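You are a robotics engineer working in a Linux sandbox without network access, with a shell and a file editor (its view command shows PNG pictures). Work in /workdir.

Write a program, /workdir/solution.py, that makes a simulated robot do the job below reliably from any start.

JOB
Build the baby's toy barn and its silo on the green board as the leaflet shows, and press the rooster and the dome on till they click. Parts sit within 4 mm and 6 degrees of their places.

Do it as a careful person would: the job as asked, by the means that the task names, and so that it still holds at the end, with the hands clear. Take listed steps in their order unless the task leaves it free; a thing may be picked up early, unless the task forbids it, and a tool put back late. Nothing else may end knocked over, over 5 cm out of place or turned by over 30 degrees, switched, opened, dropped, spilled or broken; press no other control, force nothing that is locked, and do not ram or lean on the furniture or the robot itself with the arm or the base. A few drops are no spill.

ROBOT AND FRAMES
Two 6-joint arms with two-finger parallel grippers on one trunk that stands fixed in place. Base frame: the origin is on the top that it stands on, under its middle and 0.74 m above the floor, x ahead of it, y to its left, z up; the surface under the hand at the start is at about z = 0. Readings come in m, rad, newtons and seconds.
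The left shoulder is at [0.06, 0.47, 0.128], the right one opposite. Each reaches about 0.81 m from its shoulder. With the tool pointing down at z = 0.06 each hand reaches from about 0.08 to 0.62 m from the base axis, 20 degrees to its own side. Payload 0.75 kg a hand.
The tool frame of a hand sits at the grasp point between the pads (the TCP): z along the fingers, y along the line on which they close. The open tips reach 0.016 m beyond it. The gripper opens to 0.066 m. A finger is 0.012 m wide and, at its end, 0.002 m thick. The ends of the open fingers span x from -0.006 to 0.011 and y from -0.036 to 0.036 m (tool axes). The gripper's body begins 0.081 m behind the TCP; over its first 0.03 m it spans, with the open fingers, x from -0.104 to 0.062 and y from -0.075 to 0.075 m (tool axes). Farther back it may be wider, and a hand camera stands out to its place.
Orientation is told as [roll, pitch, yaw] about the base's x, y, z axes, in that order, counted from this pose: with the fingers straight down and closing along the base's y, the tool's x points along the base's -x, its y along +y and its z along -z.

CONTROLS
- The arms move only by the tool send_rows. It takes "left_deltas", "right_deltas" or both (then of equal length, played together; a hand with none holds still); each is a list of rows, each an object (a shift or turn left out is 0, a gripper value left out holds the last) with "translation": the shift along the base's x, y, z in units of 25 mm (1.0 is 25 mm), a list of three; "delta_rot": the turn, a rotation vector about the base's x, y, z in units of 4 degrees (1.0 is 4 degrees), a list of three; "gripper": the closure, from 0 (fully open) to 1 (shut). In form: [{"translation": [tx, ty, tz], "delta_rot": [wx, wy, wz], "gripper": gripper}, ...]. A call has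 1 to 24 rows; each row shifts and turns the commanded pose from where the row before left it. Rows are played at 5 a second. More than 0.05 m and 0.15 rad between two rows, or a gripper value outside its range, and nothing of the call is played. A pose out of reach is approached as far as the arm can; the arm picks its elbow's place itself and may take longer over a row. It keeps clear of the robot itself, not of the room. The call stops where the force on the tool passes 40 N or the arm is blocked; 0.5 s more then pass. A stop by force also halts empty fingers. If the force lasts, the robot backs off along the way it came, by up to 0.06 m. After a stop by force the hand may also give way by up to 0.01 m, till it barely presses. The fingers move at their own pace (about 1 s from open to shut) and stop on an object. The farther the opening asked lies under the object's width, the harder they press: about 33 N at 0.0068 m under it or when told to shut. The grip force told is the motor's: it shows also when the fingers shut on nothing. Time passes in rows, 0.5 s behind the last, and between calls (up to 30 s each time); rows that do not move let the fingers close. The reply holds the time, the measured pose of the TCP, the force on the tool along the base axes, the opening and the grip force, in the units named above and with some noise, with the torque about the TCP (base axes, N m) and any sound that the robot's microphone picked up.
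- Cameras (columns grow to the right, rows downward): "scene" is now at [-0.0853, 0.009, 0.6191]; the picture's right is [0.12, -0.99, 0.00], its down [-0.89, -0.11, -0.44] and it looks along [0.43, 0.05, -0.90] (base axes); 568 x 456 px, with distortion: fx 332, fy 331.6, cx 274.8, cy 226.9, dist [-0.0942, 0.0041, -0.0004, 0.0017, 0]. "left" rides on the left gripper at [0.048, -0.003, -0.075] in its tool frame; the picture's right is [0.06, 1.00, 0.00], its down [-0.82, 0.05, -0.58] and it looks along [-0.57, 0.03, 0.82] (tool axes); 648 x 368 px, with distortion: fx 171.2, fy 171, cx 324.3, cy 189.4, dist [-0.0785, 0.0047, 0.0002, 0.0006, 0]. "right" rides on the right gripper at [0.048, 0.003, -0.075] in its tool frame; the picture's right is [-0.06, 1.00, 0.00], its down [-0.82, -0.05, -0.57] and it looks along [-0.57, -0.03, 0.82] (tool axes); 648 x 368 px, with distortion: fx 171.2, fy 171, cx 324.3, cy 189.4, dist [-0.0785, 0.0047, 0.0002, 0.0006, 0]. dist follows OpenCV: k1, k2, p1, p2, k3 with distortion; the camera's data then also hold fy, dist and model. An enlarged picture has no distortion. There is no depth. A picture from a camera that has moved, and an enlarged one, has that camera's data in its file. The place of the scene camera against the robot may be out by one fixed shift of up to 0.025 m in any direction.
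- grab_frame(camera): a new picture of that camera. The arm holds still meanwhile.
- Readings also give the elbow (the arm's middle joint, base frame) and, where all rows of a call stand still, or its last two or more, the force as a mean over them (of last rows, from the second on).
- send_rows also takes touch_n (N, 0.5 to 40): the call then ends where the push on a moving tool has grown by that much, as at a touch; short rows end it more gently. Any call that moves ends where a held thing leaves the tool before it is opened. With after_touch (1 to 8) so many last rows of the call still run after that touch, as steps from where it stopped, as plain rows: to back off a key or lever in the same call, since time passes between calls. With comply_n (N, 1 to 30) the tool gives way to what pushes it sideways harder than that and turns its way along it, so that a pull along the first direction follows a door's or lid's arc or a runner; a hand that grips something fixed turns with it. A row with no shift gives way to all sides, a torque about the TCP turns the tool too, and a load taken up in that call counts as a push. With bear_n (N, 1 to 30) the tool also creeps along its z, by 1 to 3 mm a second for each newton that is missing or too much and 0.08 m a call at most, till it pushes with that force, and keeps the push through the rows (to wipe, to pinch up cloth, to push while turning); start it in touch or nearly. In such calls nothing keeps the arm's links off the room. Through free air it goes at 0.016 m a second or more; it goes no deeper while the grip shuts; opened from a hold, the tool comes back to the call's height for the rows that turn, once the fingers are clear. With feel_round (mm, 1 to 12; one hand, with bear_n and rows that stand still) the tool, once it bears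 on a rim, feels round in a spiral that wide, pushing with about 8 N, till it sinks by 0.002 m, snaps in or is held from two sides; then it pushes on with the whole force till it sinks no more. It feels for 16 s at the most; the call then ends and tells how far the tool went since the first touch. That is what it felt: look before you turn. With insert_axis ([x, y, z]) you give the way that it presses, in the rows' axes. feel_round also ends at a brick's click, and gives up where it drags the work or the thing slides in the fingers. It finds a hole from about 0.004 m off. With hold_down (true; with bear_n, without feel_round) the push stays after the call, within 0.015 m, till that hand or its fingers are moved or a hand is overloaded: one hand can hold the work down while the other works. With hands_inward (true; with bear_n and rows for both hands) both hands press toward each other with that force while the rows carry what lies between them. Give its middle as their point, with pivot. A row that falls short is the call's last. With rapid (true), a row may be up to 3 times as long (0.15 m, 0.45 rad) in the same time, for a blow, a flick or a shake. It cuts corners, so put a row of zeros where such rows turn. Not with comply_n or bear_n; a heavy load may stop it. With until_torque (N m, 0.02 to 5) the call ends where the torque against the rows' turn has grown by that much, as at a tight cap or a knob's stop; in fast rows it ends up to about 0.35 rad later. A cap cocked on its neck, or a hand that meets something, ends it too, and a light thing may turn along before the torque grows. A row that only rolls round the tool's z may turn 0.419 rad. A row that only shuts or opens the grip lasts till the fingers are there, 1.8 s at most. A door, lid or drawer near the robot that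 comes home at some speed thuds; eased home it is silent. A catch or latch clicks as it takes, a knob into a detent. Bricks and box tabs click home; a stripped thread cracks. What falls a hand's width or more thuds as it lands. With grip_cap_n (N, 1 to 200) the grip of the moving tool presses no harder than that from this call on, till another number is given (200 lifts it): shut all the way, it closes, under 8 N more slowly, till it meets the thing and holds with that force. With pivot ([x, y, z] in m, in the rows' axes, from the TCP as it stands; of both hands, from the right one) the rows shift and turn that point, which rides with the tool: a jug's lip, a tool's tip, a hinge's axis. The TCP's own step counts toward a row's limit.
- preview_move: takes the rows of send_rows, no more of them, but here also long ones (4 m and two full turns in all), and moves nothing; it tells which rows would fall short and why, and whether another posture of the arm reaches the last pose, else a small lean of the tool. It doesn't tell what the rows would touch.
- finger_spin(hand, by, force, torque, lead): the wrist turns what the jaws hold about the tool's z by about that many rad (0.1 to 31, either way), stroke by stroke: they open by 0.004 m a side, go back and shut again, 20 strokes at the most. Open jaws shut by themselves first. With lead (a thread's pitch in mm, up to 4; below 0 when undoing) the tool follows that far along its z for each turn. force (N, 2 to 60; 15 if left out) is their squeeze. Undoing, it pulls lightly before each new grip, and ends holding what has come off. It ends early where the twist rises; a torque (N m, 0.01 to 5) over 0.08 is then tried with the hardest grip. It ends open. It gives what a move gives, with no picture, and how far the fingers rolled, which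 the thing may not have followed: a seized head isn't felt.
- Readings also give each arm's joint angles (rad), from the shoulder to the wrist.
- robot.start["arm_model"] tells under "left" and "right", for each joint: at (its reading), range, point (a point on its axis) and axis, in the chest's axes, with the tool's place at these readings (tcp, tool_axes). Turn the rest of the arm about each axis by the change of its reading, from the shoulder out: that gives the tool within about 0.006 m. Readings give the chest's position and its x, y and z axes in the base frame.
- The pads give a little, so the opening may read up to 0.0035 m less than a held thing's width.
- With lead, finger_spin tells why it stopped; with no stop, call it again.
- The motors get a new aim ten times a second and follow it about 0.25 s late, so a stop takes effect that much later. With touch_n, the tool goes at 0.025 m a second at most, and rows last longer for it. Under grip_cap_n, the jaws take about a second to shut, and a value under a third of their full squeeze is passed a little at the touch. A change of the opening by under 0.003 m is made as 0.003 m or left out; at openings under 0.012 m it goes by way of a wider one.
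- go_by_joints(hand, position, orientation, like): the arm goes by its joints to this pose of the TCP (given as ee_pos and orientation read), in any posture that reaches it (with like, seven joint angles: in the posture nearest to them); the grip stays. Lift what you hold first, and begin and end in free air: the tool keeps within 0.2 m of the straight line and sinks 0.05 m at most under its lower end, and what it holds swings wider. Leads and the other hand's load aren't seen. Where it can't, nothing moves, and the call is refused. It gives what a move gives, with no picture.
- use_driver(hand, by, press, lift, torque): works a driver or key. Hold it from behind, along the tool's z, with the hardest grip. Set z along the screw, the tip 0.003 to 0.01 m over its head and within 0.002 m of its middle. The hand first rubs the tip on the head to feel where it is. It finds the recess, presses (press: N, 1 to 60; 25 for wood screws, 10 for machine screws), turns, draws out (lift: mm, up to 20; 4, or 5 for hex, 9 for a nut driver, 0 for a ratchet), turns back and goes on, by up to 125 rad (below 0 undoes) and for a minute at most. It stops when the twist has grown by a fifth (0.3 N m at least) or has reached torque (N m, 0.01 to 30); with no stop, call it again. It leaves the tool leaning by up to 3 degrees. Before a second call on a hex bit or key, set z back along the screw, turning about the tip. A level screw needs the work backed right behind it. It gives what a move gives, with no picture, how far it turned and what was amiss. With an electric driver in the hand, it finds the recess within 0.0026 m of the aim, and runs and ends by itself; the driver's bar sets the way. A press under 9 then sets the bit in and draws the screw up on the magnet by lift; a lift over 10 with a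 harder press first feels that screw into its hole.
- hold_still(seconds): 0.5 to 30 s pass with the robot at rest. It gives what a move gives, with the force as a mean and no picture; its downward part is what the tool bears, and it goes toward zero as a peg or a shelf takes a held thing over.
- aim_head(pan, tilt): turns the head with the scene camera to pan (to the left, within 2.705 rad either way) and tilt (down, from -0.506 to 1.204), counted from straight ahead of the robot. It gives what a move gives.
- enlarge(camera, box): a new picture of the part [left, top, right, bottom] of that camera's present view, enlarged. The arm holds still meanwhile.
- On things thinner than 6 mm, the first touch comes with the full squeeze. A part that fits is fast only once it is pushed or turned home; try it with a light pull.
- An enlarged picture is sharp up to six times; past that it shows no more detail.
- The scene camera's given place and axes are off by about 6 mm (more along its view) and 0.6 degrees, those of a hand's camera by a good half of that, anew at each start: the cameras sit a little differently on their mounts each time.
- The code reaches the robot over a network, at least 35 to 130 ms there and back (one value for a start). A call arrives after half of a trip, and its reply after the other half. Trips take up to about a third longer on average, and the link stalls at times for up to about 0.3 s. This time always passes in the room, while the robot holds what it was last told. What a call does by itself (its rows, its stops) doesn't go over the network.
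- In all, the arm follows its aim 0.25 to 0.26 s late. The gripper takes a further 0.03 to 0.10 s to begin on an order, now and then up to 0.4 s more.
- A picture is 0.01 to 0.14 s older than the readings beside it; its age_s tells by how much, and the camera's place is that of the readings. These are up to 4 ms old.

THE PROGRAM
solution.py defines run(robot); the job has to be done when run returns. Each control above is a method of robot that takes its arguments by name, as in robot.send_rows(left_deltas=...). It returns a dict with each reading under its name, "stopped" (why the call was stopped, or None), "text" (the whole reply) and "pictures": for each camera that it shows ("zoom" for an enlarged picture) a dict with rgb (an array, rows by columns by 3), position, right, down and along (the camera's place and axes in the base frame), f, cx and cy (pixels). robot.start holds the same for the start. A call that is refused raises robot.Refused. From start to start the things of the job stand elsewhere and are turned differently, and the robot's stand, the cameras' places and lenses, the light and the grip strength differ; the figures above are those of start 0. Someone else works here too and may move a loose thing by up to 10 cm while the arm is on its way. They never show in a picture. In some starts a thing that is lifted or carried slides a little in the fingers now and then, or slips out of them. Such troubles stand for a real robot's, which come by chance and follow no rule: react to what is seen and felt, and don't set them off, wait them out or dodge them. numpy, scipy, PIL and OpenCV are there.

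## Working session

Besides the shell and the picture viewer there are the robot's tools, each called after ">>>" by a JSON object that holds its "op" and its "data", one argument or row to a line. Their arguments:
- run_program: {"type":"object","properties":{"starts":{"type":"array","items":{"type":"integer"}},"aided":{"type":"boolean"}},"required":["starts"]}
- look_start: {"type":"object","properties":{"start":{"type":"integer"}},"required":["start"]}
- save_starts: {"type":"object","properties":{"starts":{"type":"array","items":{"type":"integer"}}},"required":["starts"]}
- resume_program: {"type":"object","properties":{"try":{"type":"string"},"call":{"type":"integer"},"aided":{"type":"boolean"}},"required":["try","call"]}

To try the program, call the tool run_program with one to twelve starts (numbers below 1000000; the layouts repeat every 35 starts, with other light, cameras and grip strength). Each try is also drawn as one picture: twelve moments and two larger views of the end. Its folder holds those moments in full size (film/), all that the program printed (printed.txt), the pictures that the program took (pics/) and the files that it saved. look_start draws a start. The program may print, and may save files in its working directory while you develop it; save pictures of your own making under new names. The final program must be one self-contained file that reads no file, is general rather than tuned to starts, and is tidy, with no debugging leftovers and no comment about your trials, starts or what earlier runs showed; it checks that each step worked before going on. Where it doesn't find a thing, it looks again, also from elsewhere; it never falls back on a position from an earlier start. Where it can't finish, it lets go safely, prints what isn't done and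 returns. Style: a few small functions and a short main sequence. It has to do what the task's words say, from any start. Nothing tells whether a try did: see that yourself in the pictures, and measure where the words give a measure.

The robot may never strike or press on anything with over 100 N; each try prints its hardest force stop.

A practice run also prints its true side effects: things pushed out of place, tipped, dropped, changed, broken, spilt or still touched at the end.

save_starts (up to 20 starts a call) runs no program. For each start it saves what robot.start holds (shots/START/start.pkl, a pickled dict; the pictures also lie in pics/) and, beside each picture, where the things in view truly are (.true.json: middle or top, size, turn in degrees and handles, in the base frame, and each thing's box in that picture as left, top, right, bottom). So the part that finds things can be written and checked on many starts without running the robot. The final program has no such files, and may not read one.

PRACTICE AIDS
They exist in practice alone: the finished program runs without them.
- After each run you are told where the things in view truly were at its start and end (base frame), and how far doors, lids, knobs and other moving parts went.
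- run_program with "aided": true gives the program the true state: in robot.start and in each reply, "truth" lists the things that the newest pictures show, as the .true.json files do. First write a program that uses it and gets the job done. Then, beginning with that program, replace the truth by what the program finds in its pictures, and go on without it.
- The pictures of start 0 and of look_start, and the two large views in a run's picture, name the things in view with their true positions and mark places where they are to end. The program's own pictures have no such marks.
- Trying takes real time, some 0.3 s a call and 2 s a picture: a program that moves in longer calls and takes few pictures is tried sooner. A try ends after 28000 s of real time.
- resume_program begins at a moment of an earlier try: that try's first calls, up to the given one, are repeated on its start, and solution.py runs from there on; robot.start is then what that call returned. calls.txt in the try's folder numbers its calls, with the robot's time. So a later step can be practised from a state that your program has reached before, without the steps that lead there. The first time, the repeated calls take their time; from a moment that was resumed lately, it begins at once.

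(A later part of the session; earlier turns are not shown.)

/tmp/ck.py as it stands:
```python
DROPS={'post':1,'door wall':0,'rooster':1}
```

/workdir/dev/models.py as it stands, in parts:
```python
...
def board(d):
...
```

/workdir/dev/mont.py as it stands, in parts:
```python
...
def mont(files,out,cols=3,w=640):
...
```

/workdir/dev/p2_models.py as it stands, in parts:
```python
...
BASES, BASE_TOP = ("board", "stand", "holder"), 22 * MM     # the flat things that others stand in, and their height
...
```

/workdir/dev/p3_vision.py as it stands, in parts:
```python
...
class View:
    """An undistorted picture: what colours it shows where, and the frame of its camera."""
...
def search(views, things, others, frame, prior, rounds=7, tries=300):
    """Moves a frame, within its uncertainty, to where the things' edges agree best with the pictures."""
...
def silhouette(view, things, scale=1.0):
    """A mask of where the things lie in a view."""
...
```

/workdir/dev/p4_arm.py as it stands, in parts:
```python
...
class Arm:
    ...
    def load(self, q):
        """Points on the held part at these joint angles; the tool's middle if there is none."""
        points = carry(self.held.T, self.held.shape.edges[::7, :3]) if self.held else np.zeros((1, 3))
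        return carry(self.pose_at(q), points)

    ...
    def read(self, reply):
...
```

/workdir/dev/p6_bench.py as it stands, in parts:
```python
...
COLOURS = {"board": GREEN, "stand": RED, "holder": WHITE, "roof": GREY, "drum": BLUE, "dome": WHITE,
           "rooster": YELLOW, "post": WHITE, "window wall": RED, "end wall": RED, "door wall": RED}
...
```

View /workdir/runs/037_start113/film.png

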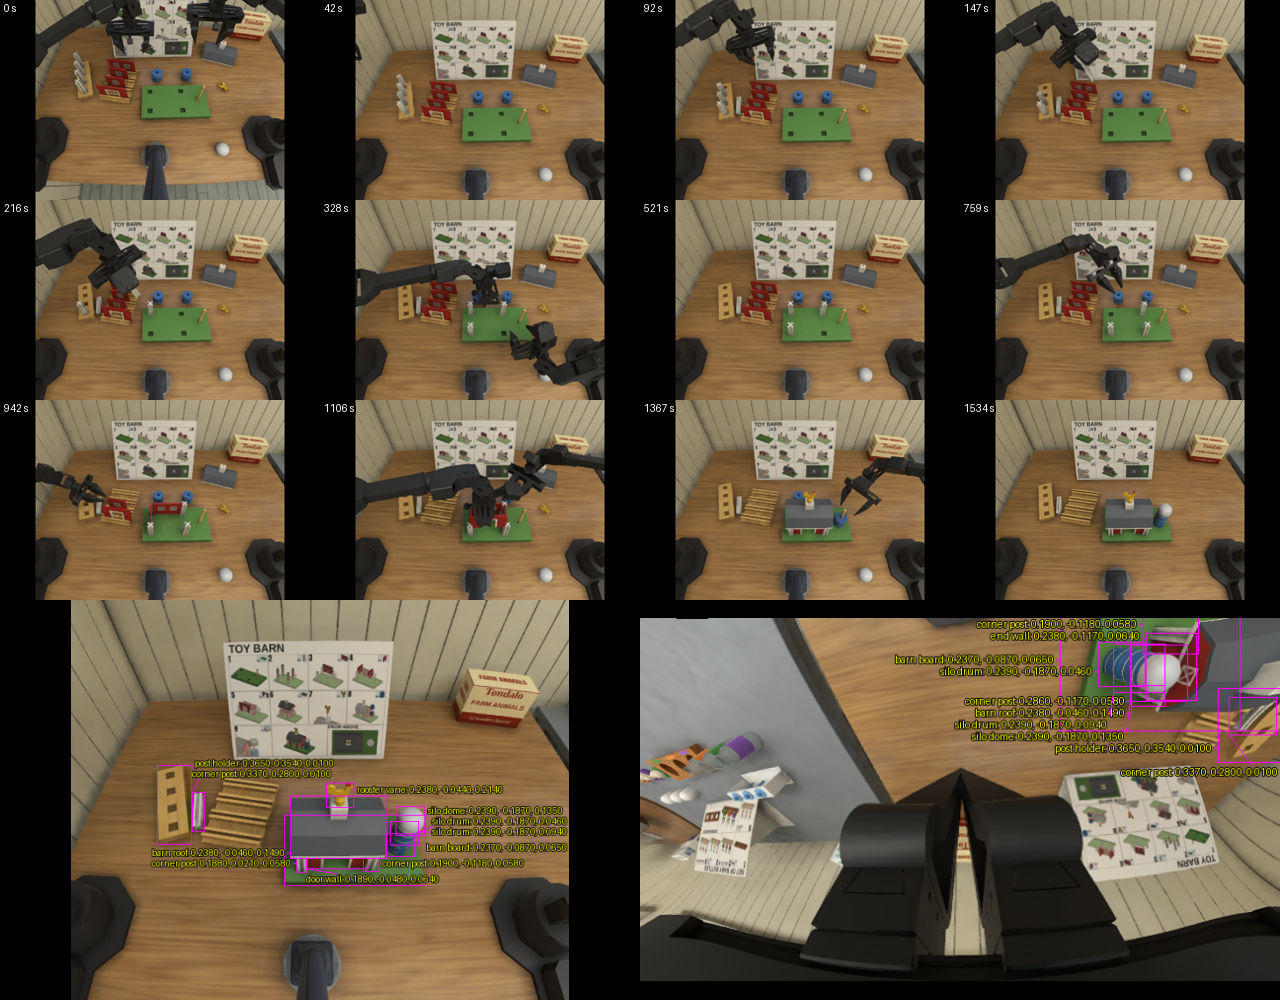

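```bash
cd /workdir && for s in 112 117 118 120 121 122; do echo "#### $s"; grep -nE 'Mishap|STOP|LEG|^S[0-9]' runs/037_start$s/log.txt | cut -c1-150 | sed -n '9,$p' | grep -v "neither" | head -34; done
```

```text
#### 112
30:LEG post left cost 0.0 spot False axis [ 0.  0. -1.] [-0.  -2.5 86. ]
36:Mishap injected: post row 17 of 24 at [0.3941, 0.2959, 0.2438]
37:Mishap: the left arm was stopped: injected drop
40:S020 c83 post True [384.6 264.6  22. ] yaw 163.1 up -0.28 pics 2 None
41:S021 c84 window wall True [424.  361.6   7.1] yaw -94.2 up 1.00 pics 1 None
42:S022 c85 end wall True [374.2 364.    8.8] yaw -94.2 up 0.99 pics 1 None
43:S023 c86 end wall True [324.6 368.4   7.8] yaw -94.1 up 0.99 pics 1 None
45:LEG post left cost 0.0 spot False axis [ 0.  0. -1.] [ 0.   2.5 86. ]
70:LEG post left cost 0.0 spot False axis [ 0.  0. -1.] [ 0.   2.5 86. ]
92:LEG post left cost 0.0 spot False axis [ 0.  0. -1.] [ 0.   2.5 86. ]
118:LEG post left cost inf spot False axis [1.  0.  0.1] [-4.2  0.  84.1]
123:S050 c224 post True [395.7 364.5  20.2] yaw -6.5 up 0.02 pics 1 None
125:LEG post left cost inf spot False axis [1.  0.  0.1] [-4.2  0.  84.1]
128:S051 c239 post True [397.  365.6  18.5] yaw -5.9 up 0.01 pics 1 None
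148:LEG post left cost inf spot False axis [1.  0.  0.1] [-4.2  0.  84.1]
151:S060 c281 post True [379.  262.7  29.3] yaw 174.2 up -0.01 pics 1 None
153:LEG post left cost inf spot False axis [1.  0.  0.1] [-4.2  0.  84.1]
156:S061 c296 post True [382.1 264.3  25.5] yaw 173.5 up -0.02 pics 1 None
158:LEG post left cost inf spot False axis [1.  0.  0.1] [-4.2  0.  84.1]
161:S062 c312 post True [386.6 360.5  31.6] yaw -5.2 up -0.01 pics 1 None
163:LEG post left cost inf spot False axis [1.  0.  0.1] [-4.2  0.  84.1]
166:S063 c327 post True [388.1 362.3  29.7] yaw -4.6 up -0.02 pics 1 None
186:LEG post left cost inf spot False axis [1.  0.  0.1] [-4.2  0.  84.1]
189:S072 c371 post True [388.  361.5  29.8] yaw -5.2 up -0.01 pics 1 None
191:LEG post left cost inf spot False axis [1.  0.  0.1] [-4.2  0.  84.1]
194:S073 c386 post True [372.7 257.4  37. ] yaw 162.2 up -0.29 pics 1 None
196:LEG post left cost inf spot False axis [1.  0.  0.1] [-4.2  0.  84.1]
199:S074 c402 post True [373.5 260.2  36.4] yaw 161.3 up -0.31 pics 1 None
201:LEG post left cost inf spot False axis [1.  0.  0.1] [-4.2  0.  84.1]
204:S075 c417 post True [375.  260.8  34.7] yaw 161.0 up -0.32 pics 1 None
224:LEG post left cost inf spot False axis [1.  0.  0.1] [-4.2  0.  84.1]
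227:S084 c460 post True [376.1 261.5  33.2] yaw 160.6 up -0.33 pics 1 None
229:LEG post left cost inf spot False axis [1.  0.  0.1] [-4.2  0.  84.1]
#### 117
29:S017 c61 holder False [-55.4  27.3  -0.7] yaw 42.4 up 1.00 pics 4 None
30:S018 c64 holder True [330.2 316.6  -0.5] yaw -111.9 up 1.00 pics 1 None
32:LEG post left cost 0.1 spot False axis [-0.  -0.2 -1. ] [ 0.   3.3 85.4]
38:Mishap injected: post row 9 of 22 at [0.3741, 0.083, 0.2278]
39:Mishap: the left arm was stopped: injected drop
42:S022 c98 post False [174.3 584.9  14.7] yaw 94.6 up -0.06 pics 5 None
43:S023 c99 end wall True [359.  141.2   8.6] yaw -97.6 up 0.99 pics 1 None
44:S024 c107 post False [  38.  -478.3   -0. ] yaw 160.0 up 1.00 pics 6 None
45:S025 c111 post True [258.7  26.1   8.9] yaw 85.3 up 0.00 pics 2 None
47:LEG post left cost 0.1 spot False axis [-0.  -0.2 -1. ] [ 0.   3.3 85.4]
68:LEG post left cost 0.0 spot False axis [ 0.  0. -1.] [ 0.   2.5 86. ]
94:LEG post left cost 3.1 spot False axis [ 0.7  0.  -0.7] [-1.3  0.  86.5]
116:LEG post left cost inf spot False axis [1.  0.  0.1] [-4.2  0.  84.1]
121:S051 c247 post True [-8.9 44.6 -0.1] yaw 45.5 up 1.00 pics 5 None
123:LEG post left cost inf spot False axis [1.  0.  0.1] [-4.2  0.  84.1]
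126:S052 c266 post False [ -15.4 -427.6   10. ] yaw 130.0 up 0.00 pics 5 None
127:S053 c269 post True [  0.3 -37.7   0.3] yaw 0.9 up 1.00 pics 1 None
147:LEG post left cost inf spot False axis [1.  0.  0.1] [-4.2  0.  84.1]
150:S062 c311 post True [-20.3 -26.7  -1.5] yaw -2.8 up 1.00 pics 1 None
152:LEG post left cost inf spot False axis [1.  0.  0.1] [-4.2  0.  84.1]
155:S063 c330 post False [  39.6 -499.6   -0. ] yaw 150.0 up 1.00 pics 5 None
156:S064 c336 post True [  2.6 -37.5   1.8] yaw 2.4 up 1.00 pics 4 None
158:LEG post left cost inf spot False axis [1.  0.  0.1] [-4.2  0.  84.1]
161:S065 c356 post False [ 15.3  45.4 -10.3] yaw 135.0 up 0.99 pics 5 None
162:S066 c360 post True [319.7 -13.5  15.3] yaw 86.4 up 1.00 pics 2 None
164:LEG post left cost inf spot False axis [1.  0.  0.1] [-4.2  0.  84.1]
167:S067 c375 post True [325.5 -12.7  15.2] yaw 86.4 up 1.00 pics 1 None
187:LEG post left cost inf spot False axis [1.  0.  0.1] [-4.2  0.  84.1]
190:S076 c423 post False [ -6.1 483.   15.4] yaw 27.9 up 0.95 pics 5 None
191:S077 c426 post True [326.9 -13.    7. ] yaw -3.5 up 1.00 pics 1 None
193:LEG post left cost inf spot False axis [1.  0.  0.1] [-4.2  0.  84.1]
196:S078 c445 post False [ 299.8 -779.7   11.5] yaw 73.5 up -0.19 pics 5 None
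197:S079 c448 post True [327.4 -12.9   5.5] yaw -3.5 up 1.00 pics 1 None
199:LEG post right cost 19.0 spot False axis [ 0.  0. -1.] [-2.5  0.  86. ]
#### 118
30:LEG post left cost 0.0 spot False axis [ 0.  0. -1.] [ 0.   2.5 86. ]
37:Mishap injected: post row 8 of 24 at [0.3809, 0.4196, 0.2671]
38:Mishap: the left arm was stopped: injected drop
41:S020 c82 post True [271.9 514.6   9.9] yaw 93.9 up -0.00 pics 1 None
43:LEG post left cost 0.0 spot False axis [ 0.  0. -1.] [ 0.   2.5 86. ]
64:LEG post left cost 0.0 spot False axis [ 0.  0. -1.] [ 0.   2.5 86. ]
86:LEG post left cost 0.0 spot False axis [ 0.  0. -1.] [ 0.   2.5 86. ]
108:LEG post left cost inf spot False axis [1.  0.  0.1] [-4.2  0.  84.1]
113:S045 c202 post True [273.2 516.3   8.1] yaw 93.8 up -0.00 pics 1 None
115:LEG post left cost inf spot False axis [1.  0.  0.1] [-4.2  0.  84.1]
118:S046 c217 post True [272.1 514.7  10. ] yaw 93.9 up -0.00 pics 1 None
138:LEG post left cost inf spot False axis [1.  0.  0.1] [-4.2  0.  84.1]
141:S055 c259 post True [272.7 515.5   9. ] yaw 93.9 up -0.00 pics 1 None
143:LEG post left cost inf spot False axis [1.  0.  0.1] [-4.2  0.  84.1]
146:S056 c274 post True [272.5 515.2   9.4] yaw 93.9 up -0.00 pics 1 None
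148:LEG post left cost inf spot False axis [1.  0.  0.1] [-4.2  0.  84.1]
151:S057 c290 post True [277.4 522.7   0.5] yaw 93.1 up 0.01 pics 1 None
153:LEG post left cost inf spot False axis [1.  0.  0.1] [-4.2  0.  84.1]
156:S058 c305 post True [272.1 514.8   9.9] yaw 93.9 up -0.00 pics 1 None
176:LEG post left cost inf spot False axis [1.  0.  0.1] [-4.2  0.  84.1]
179:S067 c350 post True [272.  514.4  10.4] yaw 94.1 up -0.01 pics 1 None
181:LEG post left cost inf spot False axis [1.  0.  0.1] [-4.2  0.  84.1]
184:S068 c365 post True [272.8 515.9   8.5] yaw 93.7 up 0.00 pics 1 None
186:LEG post left cost inf spot False axis [1.  0.  0.1] [-4.2  0.  84.1]
189:S069 c381 post True [272.6 515.7   8.9] yaw 93.7 up 0.00 pics 1 None
191:LEG post left cost inf spot False axis [1.  0.  0.1] [-4.2  0.  84.1]
194:S070 c396 post True [277.9 523.5  -0.4] yaw 93.0 up 0.02 pics 1 None
214:LEG post left cost inf spot False axis [1.  0.  0.1] [-4.2  0.  84.1]
217:S079 c440 post True [273.  516.1   8.4] yaw 93.8 up 0.00 pics 1 None
219:LEG post left cost inf spot False axis [1.  0.  0.1] [-4.2  0.  84.1]
#### 120
29:S017 c61 holder False [  25.8 -565.3   -0. ] yaw 10.0 up 1.00 pics 4 None
30:S018 c64 holder True [288.3 521.9  -3.3] yaw -98.2 up 1.00 pics 1 None
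32:LEG post left cost 0.0 spot False axis [ 0.  0. -1.] [ 0.   2.5 86. ]
38:Mishap injected: post row 1 of 20 at [0.4027, 0.4529, 0.2161]
39:Mishap: the left arm was stopped: injected drop
42:S022 c94 post True [354.6 492.9  29.2] yaw 149.4 up -0.01 pics 1 None
44:LEG post left cost 0.0 spot False axis [ 0.  0. -1.] [-0.  -2.5 86. ]
65:LEG post left cost 0.0 spot False axis [ 0.  0. -1.] [-0.  -2.5 86. ]
91:LEG post left cost 0.0 spot False axis [ 0.  0. -1.] [-2.5  0.  86. ]
113:LEG post left cost 4.8 spot False axis [-0.  -0.7 -0.7] [ 0.   1.3 86.5]
117:Mishap: the post is not where it was
121:LEG post left cost 7.4 spot False axis [-0.  -0.7 -0.7] [ 0.   1.3 86.5]
124:Mishap: the post is not where it was
146:LEG post left cost 10.3 spot False axis [-0.  -0.7 -0.7] [ 0.   1.3 86.5]
149:Mishap: the post is not where it was
153:LEG post left cost 11.5 spot False axis [-0.  -1.   0.1] [ 0.   3.7 45.1]
157:Mishap: the post is not where it was
161:LEG post left cost 11.3 spot False axis [ 0.   1.  -0.1] [-0.  -4.2 45.9]
166:Mishap: the post was not gripped well
170:LEG post left cost 12.2 spot False axis [-0.  -1.  -0.3] [ 0.   4.6 46.9]
173:Mishap: the post is not where it was
195:LEG post left cost 9.8 spot True axis [0.  1.  0.1] [-0.  -3.7 45.1]
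200:Mishap: the post was not gripped well
204:LEG post left cost 7.4 spot True axis [ 0.   1.  -0.3] [-0.  -3.  85.6]
207:Mishap: the post is not where it was
211:LEG post left cost 9.8 spot True axis [ 0.   0.9 -0.5] [-0.  -4.7 47.8]
216:Mishap: the post was not gripped well
220:LEG post left cost 10.3 spot True axis [ 0.   0.9 -0.5] [-0.  -4.7 81.8]
225:Mishap: the post was not gripped well
247:LEG post left cost 9.7 spot True axis [ 0.   1.  -0.3] [-0.  -4.6 80.9]
256:LEG post left cost 0.3 spot False axis [ 0.   0.4 -0.9] [-0.  -3.9 84.6]
259:Mishap: the post is not where it was
262:S092 c537 post True [258.7 -56.7   9.5] yaw 63.2 up 0.00 pics 1 None
264:LEG post left cost 4.4 spot False axis [ 0.   0.6 -0.8] [-0.  -4.4 83.8]
#### 121
29:S017 c60 holder False [ 2.5 18.3 -0. ] yaw 20.0 up 1.00 pics 4 None
30:S018 c63 holder True [323.8 361.2  -0.1] yaw -98.3 up 1.00 pics 1 None
32:LEG post left cost 0.2 spot False axis [ 0.   0.2 -1. ] [ 0.   1.6 86.4]
38:Mishap injected: post row 0 of 24 at [0.3581, 0.2724, 0.2156]
39:Mishap: the left arm was stopped: injected drop
42:S022 c93 post True [351.5 359.1   1.5] yaw -99.2 up 1.00 pics 1 None
44:LEG post left cost 0.3 spot False axis [-0.  -0.2 -1. ] [ 0.   3.3 85.4]
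65:LEG post left cost 4.3 spot False axis [ 0.6  0.  -0.8] [-0.3  0.  86.7]
87:LEG post left cost 1.0 spot False axis [-0.  -0.2 -1. ] [ 0.   3.3 85.4]
109:LEG post left cost 3.7 spot False axis [ 0.4  0.  -0.9] [ 0.7  0.  86.7]
179:LEG window wall left cost 4.7 spot False axis [ 0.7 -0.  -0.7] [-49.9   0.   70.1]
225:LEG end wall left cost 4.7 spot False axis [ 0.6  0.  -0.8] [ 0.3  0.  73.9]
258:LEG end wall left cost 2.1 spot False axis [ 0.4  0.  -0.9] [ 1.1  0.  73.8]
291:LEG door wall right cost 2.6 spot False axis [-0.6  0.  -0.8] [-0.3  0.  73.9]
324:LEG roof right cost 0.0 spot False axis [ 0.  0. -1.] [ 2.5  0.  83. ]
344:LEG rooster right cost 8.3 spot True axis [-0.  -1.  -0.1] [ 0.  11.2  4.7]
353:Mishap injected: rooster row 15 of 24 at [0.2146, -0.1714, 0.3006]
354:Mishap: the right arm was stopped: injected drop
357:S131 c680 rooster False [ 187.1 -198.6   18.3] yaw 145.6 up 1.00 pics 1 None
358:S132 c683 rooster False [ 182.3 -197.8   15.2] yaw 140.1 up 1.00 pics 1 None
359:S133 c686 rooster False [ 192.8 -289.4   10.1] yaw 103.7 up -0.16 pics 1 None
361:S134 c690 rooster True [ 224.4 -195.3   12.3] yaw -88.6 up -0.17 pics 2 right
363:LEG rooster left cost inf spot False axis [ 1.   0.  -0.1] [-9.7  0.  30.5]
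367:S135 c704 rooster False [ 184.6 -200.8   18.3] yaw -16.8 up 0.99 pics 2 None
368:S136 c708 rooster False [ 185.5 -200.2   10.2] yaw 139.1 up 1.00 pics 2 None
369:S137 c712 rooster False [ 192.8 -289.4   10.1] yaw 103.7 up -0.16 pics 2 None
371:S138 c716 rooster False [ 200.4 -202.1    9. ] yaw 62.8 up 0.99 pics 2 right
373:S139 c718 rooster False [ 192.8 -289.4   10.1] yaw 103.7 up -0.16 pics 0 right
375:S140 c720 rooster False [ 192.8 -289.4   10.1] yaw 103.7 up -0.16 pics 0 right
377:S141 c722 rooster False [ 192.8 -289.4   10.1] yaw 103.7 up -0.16 pics 0 right
379:S142 c725 rooster True [ 200.2 -195.7   -0.6] yaw 31.2 up 1.00 pics 1 right
399:LEG rooster left cost inf spot False axis [ 1.   0.  -0.1] [-9.7  0.  30.5]
402:S151 c770 rooster False [ 187.2 -207.5   16.8] yaw -16.4 up 0.97 pics 2 None
403:S152 c774 rooster False [ 189.2 -199.6   20.5] yaw 4.2 up 0.97 pics 2 None
#### 122
30:LEG post left cost 0.0 spot False axis [ 0.  0. -1.] [-0.  -2.5 86. ]
36:Mishap injected: post row 11 of 24 at [0.2596, 0.2494, 0.2836]
37:Mishap: the left arm was stopped: injected drop
40:S020 c88 post False [ 71.  536.9  -0. ] yaw 20.0 up 1.00 pics 6 None
41:S021 c89 window wall True [405.7 314.2   6.3] yaw -94.9 up 0.99 pics 1 None
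42:S022 c90 end wall True [356.3 317.4   7.7] yaw -94.9 up 0.99 pics 1 None
43:S023 c95 post True [ 20.4 -38.2   3.6] yaw 103.9 up 0.98 pics 3 None
45:LEG post left cost 0.0 spot False axis [ 0.  0. -1.] [-0.  -2.5 86. ]
66:LEG post left cost 0.0 spot False axis [ 0.  0. -1.] [-0.  -2.5 86. ]
92:LEG post left cost 0.0 spot False axis [ 0.  0. -1.] [ 2.5  0.  86. ]
114:LEG post left cost inf spot False axis [1.  0.  0.1] [-4.2  0.  84.1]
119:S049 c239 post False [ 302.9 -591.3   11.5] yaw 79.6 up -0.14 pics 6 None
120:S050 c244 post True [  2.9 -39.8   0.5] yaw 3.8 up 1.00 pics 3 None
122:LEG post left cost inf spot False axis [1.  0.  0.1] [-4.2  0.  84.1]
125:S051 c259 post True [ -9.6 -33.8   0.2] yaw 93.5 up 1.00 pics 1 None
145:LEG post left cost inf spot False axis [1.  0.  0.1] [-4.2  0.  84.1]
148:S060 c302 post True [ 15.6 -37.5  11.9] yaw 21.9 up 0.99 pics 1 None
150:LEG post left cost inf spot False axis [1.  0.  0.1] [-4.2  0.  84.1]
153:S061 c321 post False [ 400.9 -771.4   12.8] yaw 111.2 up -0.04 pics 5 None
154:S062 c329 post False [ -27.1 -459.9  -10. ] yaw 76.6 up 1.00 pics 6 None
155:S063 c337 post False [ 111.8 -377.    10. ] yaw 30.0 up 0.00 pics 6 None
157:S064 c345 post False [-71.3 217.1  10. ] yaw 30.0 up 0.00 pics 6 right
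159:S065 c352 post False [ -84.6 -712.4   17.6] yaw 146.6 up 0.99 pics 4 right
161:S066 c355 post False [ 404.6 -565.4   -0.5] yaw 77.6 up -0.21 pics 1 right
163:S067 c362 post False [108.2 -23.    7.3] yaw 32.7 up 0.99 pics 5 right
165:S068 c367 post True [454.6 546.5  19. ] yaw 159.2 up -0.32 pics 3 right
168:LEG post left cost inf spot False axis [1.  0.  0.1] [-4.2  0.  84.1]
171:S069 c389 post False [ 423.9 -681.9    9.6] yaw 1.8 up 0.02 pics 6 None
172:S070 c396 post False [ 705.5 -718.6    9.5] yaw 127.1 up 1.00 pics 5 None
173:S071 c403 post False [124.  176.4   7.1] yaw -9.9 up 1.00 pics 5 None
175:S072 c409 post False [-150.4 -802.1   22.6] yaw 114.4 up 0.07 pics 4 right
177:S073 c411 post False [124.  176.4   7.1] yaw -9.9 up 1.00 pics 0 right
179:S074 c419 post False [140.7 534.1  10. ] yaw 10.0 up 0.00 pics 6 right
181:S075 c427 post True [30.1 67.3 12.8] yaw 10.1 up 0.34 pics 6 right
```

```bash
cd /workdir && cat dev/mont.py dev/rp.py dev/ck.py; ls runs/037_start118/film
```

```text
import sys,cv2,numpy as np
def mont(files,out,cols=3,w=640):
    L=[]
    for f in files:
        im=cv2.imread(f) if isinstance(f,str) else f
        im=cv2.resize(im,(w,int(im.shape[0]*w/im.shape[1])),interpolation=cv2.INTER_AREA if im.shape[1]>w else cv2.INTER_CUBIC)
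        if isinstance(f,str): cv2.putText(im,f.split('/')[-1][:-4],(3,14),0,0.5,(0,255,255),1)
        L.append(im)
    rows=[]
    for i in range(0,len(L),cols):
        R=L[i:i+cols]; h=max(x.shape[0] for x in R)
        R=[np.pad(x,((0,h-x.shape[0]),(0,0),(0,0))) for x in R]+[np.zeros((h,w,3),np.uint8)]*(cols-len(R))
        rows.append(np.hstack(R))
    cv2.imwrite(out,np.vstack(rows))
if __name__=='__main__':
    mont(sys.argv[3:],'/workdir/view/a.jpg',int(sys.argv[1]),int(sys.argv[2]))
"""replay: python3 dev/rp.py RUN L012 L013 ... -> view/a.jpg ; re-runs the present look()/spot() on the saved pictures"""
exec(open('/workdir/dev/lib.py').read())
_src=open('/workdir/dev/x_debug.py').read()
class Spy: pass
exec(_src[_src.index('def _save(b):'):_src.index('def _lens(r)')])
class Fake:
    def __init__(s,start,pics): s.start=start; s.pics=pics; s.i=0
    def enlarge(s,camera,box):
        p=s.pics[min(s.i,len(s.pics)-1)]; s.i+=1; return {'pictures':{'zoom':p}}
def load(run,tag):
    d=glob.glob(f'/workdir/runs/{run}*')[0]
    snap,start,pics=pickle.load(open(f'{d}/{tag}.pkl','rb'))
    for p in pics: p['rgb']=cv2.imdecode(p['rgb'],1)
    return _load(snap,Fake(start,pics)),pics
def replay(run,tag,scale=1,draw=True):
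    b,pics=load(run,tag)
    if tag[0]=='L':
        arm,fs,cs,points=b.args; loose={f:c*scale for f,c in zip(fs,cs)}; before={f:f.T.copy() for f in (arm.hand,*fs)}
        d=b.denies; b.denies=lambda *a: False
        views=b.look(arm,loose,points); things=b.on(*fs)
        print(tag,'hand',st(gap(arm.hand.T,before[arm.hand])),*[f'{f.name}{st(gap(f.T,before[f]))}'+'%.2f/%d'%support(views,f,b.screens()) for f in fs])
    else:
        things,arm,cam=b.args; b.robot.i=1; wide=View(pics[0],cam); ok=b.spot(things,wide,arm)
        print(tag,things[0].name,ok,things[0].place*1000); p=pics[min(b.robot.i,len(pics))-1]
        views=[wide,View(p,arm.camera if arm else Frame(b.level@camera_pose(p)))] if len(pics)>1 else [wide]
    ims=[overlay(v,things,b.screens(),1) if draw else v.rgb[...,::-1] for v in views]; h=max(i.shape[0] for i in ims)
    im=np.hstack([np.pad(i,((0,h-i.shape[0]),(0,0),(0,0))) for i in ims]); cv2.putText(im,tag,(3,16),0,.6,(0,255,255),1)
    return im
if __name__=='__main__':
    np.set_printoptions(precision=1)
    mont([replay(sys.argv[1],t) for t in sys.argv[2:]],'/workdir/view/a.jpg',2,800)
"""loadck('020_start1',435) -> bench"""
__name__='lib'
exec(open('/workdir/dev/rp.py').read())
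def loadck(run,n):
    c=pickle.load(open(f'/workdir/runs/{run}/ck{n:04d}.pkl','rb')); return _load(c['bench'],Fake(c['start'],[]))
00_0s.png
01_25s.png
02_49s.png
03_80s.png
04_104s.png
05_154s.png
06_212s.png
07_284s.png
08_378s.png
09_526s.png
10_655s.png
11_815s.png
```

```bash
cd /workdir && python3 dev/rp.py 037_start121 S131 S134 S138 S142 2>&1 | tail -5; cp view/a.jpg view/b.jpg; sed -n '110,175p' runs/037_start120/log.txt | cut -c1-260
```

```text
S131 rooster False [ 184.2 -200.8   20.2]
S134 rooster True [ 224.6 -197.1   14.7]
S138 rooster True [ 226.1 -194.4   11.1]
S142 rooster True [ 197.4 -198.6    0.5]
L047 c207 t307 l hand[0.3 0.1 0.5 0.1 -0. -0.1] obs[0.1 0.4 -0.5 0.  0. -0. ] board[0.1 0.1 -0.  0. -0. -0. ]0.99/192,0.98/120,0.92/263 post[-0.2 0.1 0.1 0.  0.1 -0.1]0.99/240,0.98/114,0.88/244
PLACED post [ 0.   0.3  0.  -0.  -0.   0.1]
==== STEP 4 post call 207 t307
LEG post left cost 4.8 spot False axis [-0.  -0.7 -0.7] [ 0.   1.3 86.5]
   travel off 2.3
   travel off 0.7
L048 c211 denied
Mishap: the post is not where it was
==== RECOVER call 211 t332
   travel off 2.1
==== STEP 4 post call 227 t350
LEG post left cost 7.4 spot False axis [-0.  -0.7 -0.7] [ 0.   1.3 86.5]
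   travel off 1.9
L049 c230 t356 l hand[0. -0.3 -0.3 -0.1 -0.1 0.2] post[3.8 -3.7 0.6 0.2 -0.4 -2.3]0.63/209,0.07/180
Mishap: the post is not where it was
==== RECOVER call 230 t356
   travel off 2.6
   travel off 2.1
L050 c247 t370 l hand[0.3 0.7 -0.8 0.1 0.1 0. ] board[0.1 -0. -0.2 0. -0. -0. ]0.96/479,0.94/387 post[-0.6 -0.3 -0.9 0.2 -0.2 -0.1]0.98/250,0.59/246 post[-0.3 -0.3 -0.3 -0.1 0. -0.4]0.94/249,0.58/101 post[-0.2 -0.2 -0.2 0. -0. -0.3]0.96/252,0.79/217
   travel off 1.5
L051 c250 t375 l hand[1.1 -0.6 -0.4 -0.  0.  0.1] board[0.1 0.  0.1 -0. -0.  0. ]0.96/478,0.95/335 post[0.4 0.3 0.2 -0.  0.  0.3]0.97/250,0.84/251 post[-0.3 -0.2 -0.3 -0.1 0.1 0.2]0.94/249,0.00/0 post[-0.2 -0.2 -0.1 -0.2 0. -0.3]0.97/252,0.88/251
   travel off 3.3
L052 c253 t382 l hand[-0.4 -0.4 0.1 -0.2 0.2 -0.1] board[0.1 -0. -0.1 0. -0. -0. ]0.98/338,0.94/379 post[-0.1 0.2 0.1 -0.  0.1 -0.2]0.00/0,0.84/189 post[-0.7 0. -0.9 -0.  0.2 0.4]0.00/0,1.00/244 post[0. -0.2 0.4 -0.2 0.2 -0.1]0.96/252,0.75/174
   travel off 0.8
L053 c256 t388 l hand[2.1 -0.4 -0.  0.2 -0.1 0.2] board[-0.1 0.1 0. -0.  0.  0. ]0.94/381,0.98/434 post[-0.1 -0.2 0.4 -0.1 0.1 -0.2]0.99/250,0.93/111 post[0.4 -0.1 0.7 -0.1 -0.1 -0.4]0.95/249,0.76/246 post[0.3 0.8 0.1 0.3 -0.1 -0.3]0.97/252,0.99/150
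   travel off 2.3
   travel off 1.6
L054 c260 t397 r hand[-0.8 -1.4 0.3 -0.1 -0.  0.2] board[0.1 -0.1 -0.  0.  0. -0. ]0.97/409,0.94/410 post[-0.1 -0.3 -0.4 -0.1 -0.1 -1. ]1.00/30,0.98/248 post[0.4 0.2 -0.2 0.3 -0.3 -0.2]0.94/249,0.84/135 post[-0.1 -0.5 -0.5 -0. -0.  0.7]0.98/252,0.95/248
   travel off 2.0
L055 c263 t401 r hand[-0.2 0.4 0.8 0.  0.  0. ] board[-0. -0.  0.1 -0. -0. -0. ]0.97/468,0.92/457 post[0.2 0.2 0.3 0.1 0.1 1. ]0.98/250,0.97/249 post[0.3 0.2 0.4 0. 0. 0.3]0.96/249,0.89/246 post[0.2 0.3 0.2 0.1 -0.1 -0.4]0.97/252,0.84/246
   travel off 2.8
L056 c266 t407 r hand[-0.3 -0.2 0.1 -0.2 0.1 -0.1] board[-0.1 0.1 -0.  0.  0.  0. ]0.99/276,0.95/366 post[-0.2 0.6 0.1 0.1 0.1 0.3]0.00/0,0.89/187 post[-0.9 -0.1 -0.4 -0.  0.2 0.2]0.00/0,0.97/249 post[-0.2 -0.2 0. -0.2 0.3 0.7]0.88/8,0.99/165
   travel off 0.6
L057 c270 t417 r hand[-0.6 1.5 -0.4 0.1 0.1 0.2] board[0.1 -0.1 0. -0. -0.  0. ]0.99/102,0.92/482 post[-0.2 -0.7 -0.  0.2 -0.4 -0.8]0.00/0,0.95/171 post[0.1 -0.4 -0.3 -0.2 0.  0.6]0.00/0,0.78/245 post[-0.2 -0.4 -0.3 -0.2 -0.1 -0.7]0.00/0,0.92/249
   travel off 3.6
==== STEP 4 post call 271 t424
LEG post left cost 10.3 spot False axis [-0.  -0.7 -0.7] [ 0.   1.3 86.5]
   travel off 2.5
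L058 c274 t430 l hand[4.3 -3.8 0.4 0.1 0.3 0. ] post[-1.4 -1.5 -0.7 0.5 -0.5 0. ]0.63/209,0.15/178
Mishap: the post is not where it was
==== RECOVER call 274 t430
   travel off 2.9
==== STEP 4 post call 288 t441
LEG post left cost 11.5 spot False axis [-0.  -1.   0.1] [ 0.   3.7 45.1]
   travel off 1.5
L059 c291 t449 l hand[2.2 0.7 0.3 -0.2 -0.1 0. ] post[-0.3 -0.3 -0.2 0.6 -0.5 -0. ]0.64/209,0.08/86
L060 c294 t451 l hand[0.1 -0.3 -0. -0. -0.  0. ] post[0.2 0.1 0. 0. 0. 0. ]0.67/164,0.00/86
Mishap: the post is not where it was
==== RECOVER call 294 t451
   travel off 1.6
==== STEP 4 post call 311 t468
LEG post left cost 11.3 spot False axis [ 0.   1.  -0.1] [-0.  -4.2 45.9]
   travel off 1.3
L061 c314 t473 l hand[0.5 -0.5 -1.  0.2 0.  0.1] post[-0.1 -0.1 0.1 0.2 -0.1 -0. ]0.62/209,0.13/98
L062 c317 t475 l hand[1.4 2.5 2.6 0.2 -0.6 0.1] post[-0.9 -1.1 -0.3 -0.  0. -0. ]0.66/209,0.19/98
     settle 0 y-0.7
Mishap: the post was not gripped well
==== RECOVER call 319 t479
   travel off 3.1
==== STEP 4 post call 335 t494
LEG post left cost 12.2 spot False axis [-0.  -1.  -0.3] [ 0.   4.6 46.9]
   travel off 1.0
L063 c338 t501 l hand[-1.5 1.  0.7 -0.2 0.1 0.1] post[0.3 0.3 -0.1 0.5 -0.5 -0. ]0.64/209,0.06/112
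Mishap: the post is not where it was
==== RECOVER call 338 t501
   travel off 2.5
```

View /workdir/view/b.jpg

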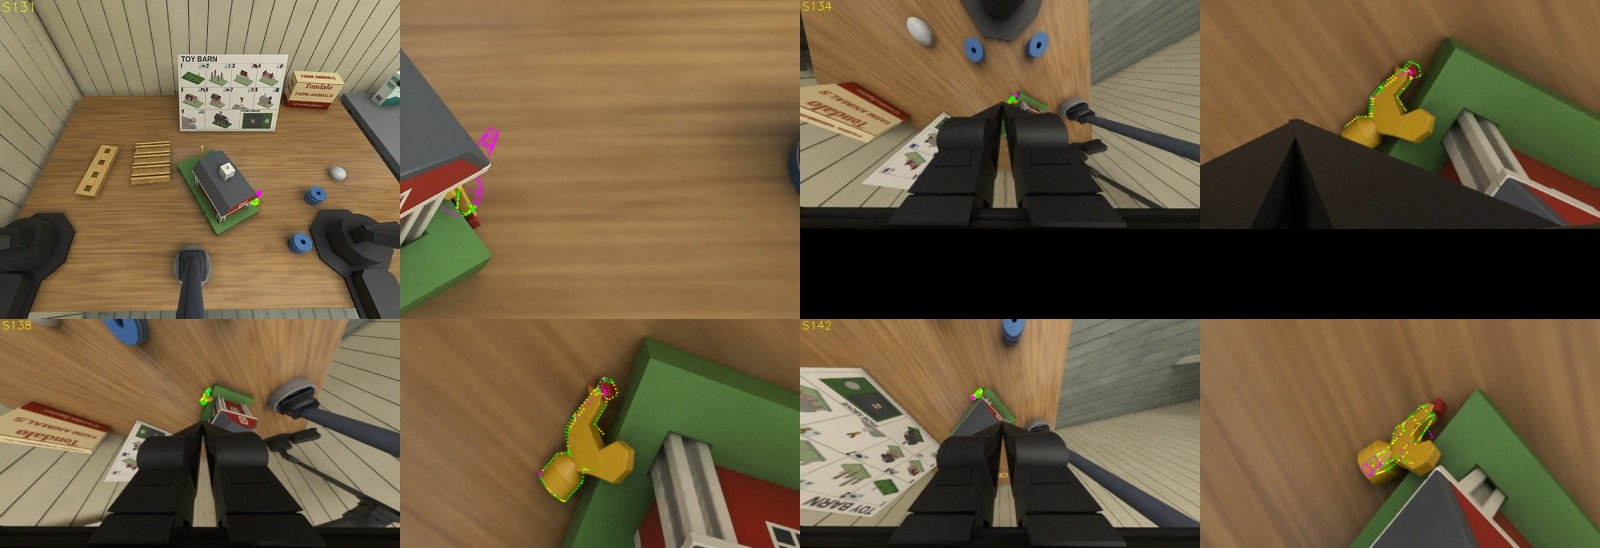

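```bash
cd /workdir && sed -n '244,262p' runs/037_start113/log.txt | cut -c1-330 | grep '^L' | head -5; cat > dev/w1.py <<'E'
exec(open('/workdir/dev/ck.py').read())
b,pics=load(sys.argv[1],sys.argv[2])
ims=[p['rgb'][...,::-1].copy() for p in pics]
things,arm,cam=b.args; wide=View(pics[0],cam)
known=[t for t in b.things if t.name and t.name not in BASES]
patch=wide.colours[...,COLOURS[things[0].name]]*(1-cv2.dilate(silhouette(wide,known),np.ones((3,3),np.uint8)))
ims.insert(1,cv2.cvtColor((patch*255).astype(np.uint8),cv2.COLOR_GRAY2BGR))
mont(ims,'/workdir/view/a.jpg',4,400)
E
python3 dev/w1.py 037_start113 S020
python3 - <<'E'
import re,glob,numpy as np
rows=[]
for f in glob.glob('/workdir/runs/03[47]_*/log.txt')+glob.glob('/workdir/runs/028_*/log.txt'):
    for l in open(f):
        if l.startswith('L') and re.search(r' (windo|end w|door |roost)\[',l) and ' board[' in l:
            parts=re.findall(r' (\w[\w ]{2,4})\[[^\]]*\]([\d./,]+)',l)
            if len(parts)>4: continue
            for n,s in parts[2:]:
                v=np.array([[float(x) for x in p.split('/')] for p in s.split(',')])
                c=v[:,1].sum()
                if c>30: rows.append(((v[:,0]@v[:,1])/c,c,n,f.split('/')[-2],l[:4]))
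rows.sort(); print(len(rows)); 
for r in [r for r in rows if '113' not in r[3]][:8]: print(r)
print([ (round(r[0],2),r[4]) for r in rows if '113' in r[3]][:22])
E
```

```text
LEG window wall left cost 1.8 spot False axis [ 0.4 -0.  -0.9] [-3.5  0.  71.7]
L091 c515 t766 l hand[-0.9 1.5 0.2 0.6 -0.1 -0. ] stand[0.6 0.8 -0.6 0.2 -0.1 0.3]0.90/378,0.61/228 windo[1.1 0.1 0.1 0.1 0.2 0.1]0.99/231,0.69/191
L092 c518 t770 l hand[-0.1 -0.4 -0.5 -0.1 -0.  0. ] stand[0.1 0.1 -0.1 0.1 -0.  0. ]0.91/378,0.72/182 windo[0.2 0.  0.1 0. -0.1 -0.1]0.98/187,0.71/191
L093 c523 t777 l hand[0.4 0.6 0.8 0.1 -0.2 0. ] windo[0.5 0.  0.5 0.  0.1 -0.2]0.95/229,0.61/143
L094 c528 t785 l hand[0.3 -1.1 0.4 -0.1 0.4 0.1] obs[-0.7 -0.2 -0.9 0.1 0. -0.2] board[-0.  0.2 0.1 0. -0.  0. ]0.96/171,0.88/224,0.97/208 windo[-2.9 -0.2 9.3 0.1 1.6 -0. ]0.99/184,0.56/141,0.97/164
2106
(np.float64(0.36580645161290326), np.float64(93.0), 'post', '028_start76', 'L103')
(np.float64(0.4126436781609195), np.float64(174.0), 'post', '037_start119', 'L121')
(np.float64(0.4551401869158878), np.float64(107.0), 'post', '028_start76', 'L101')
(np.float64(0.4857142857142857), np.float64(112.0), 'post', '028_start76', 'L102')
(np.float64(0.5207692307692308), np.float64(221.0), 'post', '037_start119', 'L120')
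(np.float64(0.5446060606060606), np.float64(165.0), 'post', '034_start100', 'L092')
(np.float64(0.5596271186440678), np.float64(295.0), 'post', '028_start78', 'L094')
(np.float64(0.5617431192660551), np.float64(218.0), 'post', '037_start115', 'L094')
[(np.float64(0.02), 'L109'), (np.float64(0.03), 'L098'), (np.float64(0.03), 'L107'), (np.float64(0.03), 'L111'), (np.float64(0.03), 'L110'), (np.float64(0.03), 'L099'), (np.float64(0.04), 'L100'), (np.float64(0.04), 'L097'), (np.float64(0.04), 'L108'), (np.float64(0.04), 'L096'), (np.float64(0.05), 'L095'), (np.float64(0.05), 'L112'), (np.float64(0.06), 'L101'), (np.float64(0.06), 'L113'), (np.float64(0.1), 'L114'), (np.float64(0.6), 'L131'), (np.float64(0.62), 'L130'), (np.float64(0.62), 'L129'), (np.float64(0.64), 'L130'), (np.float64(0.64), 'L128'), (np.float64(0.65), 'L129'), (np.float64(0.67), 'L131')]
```

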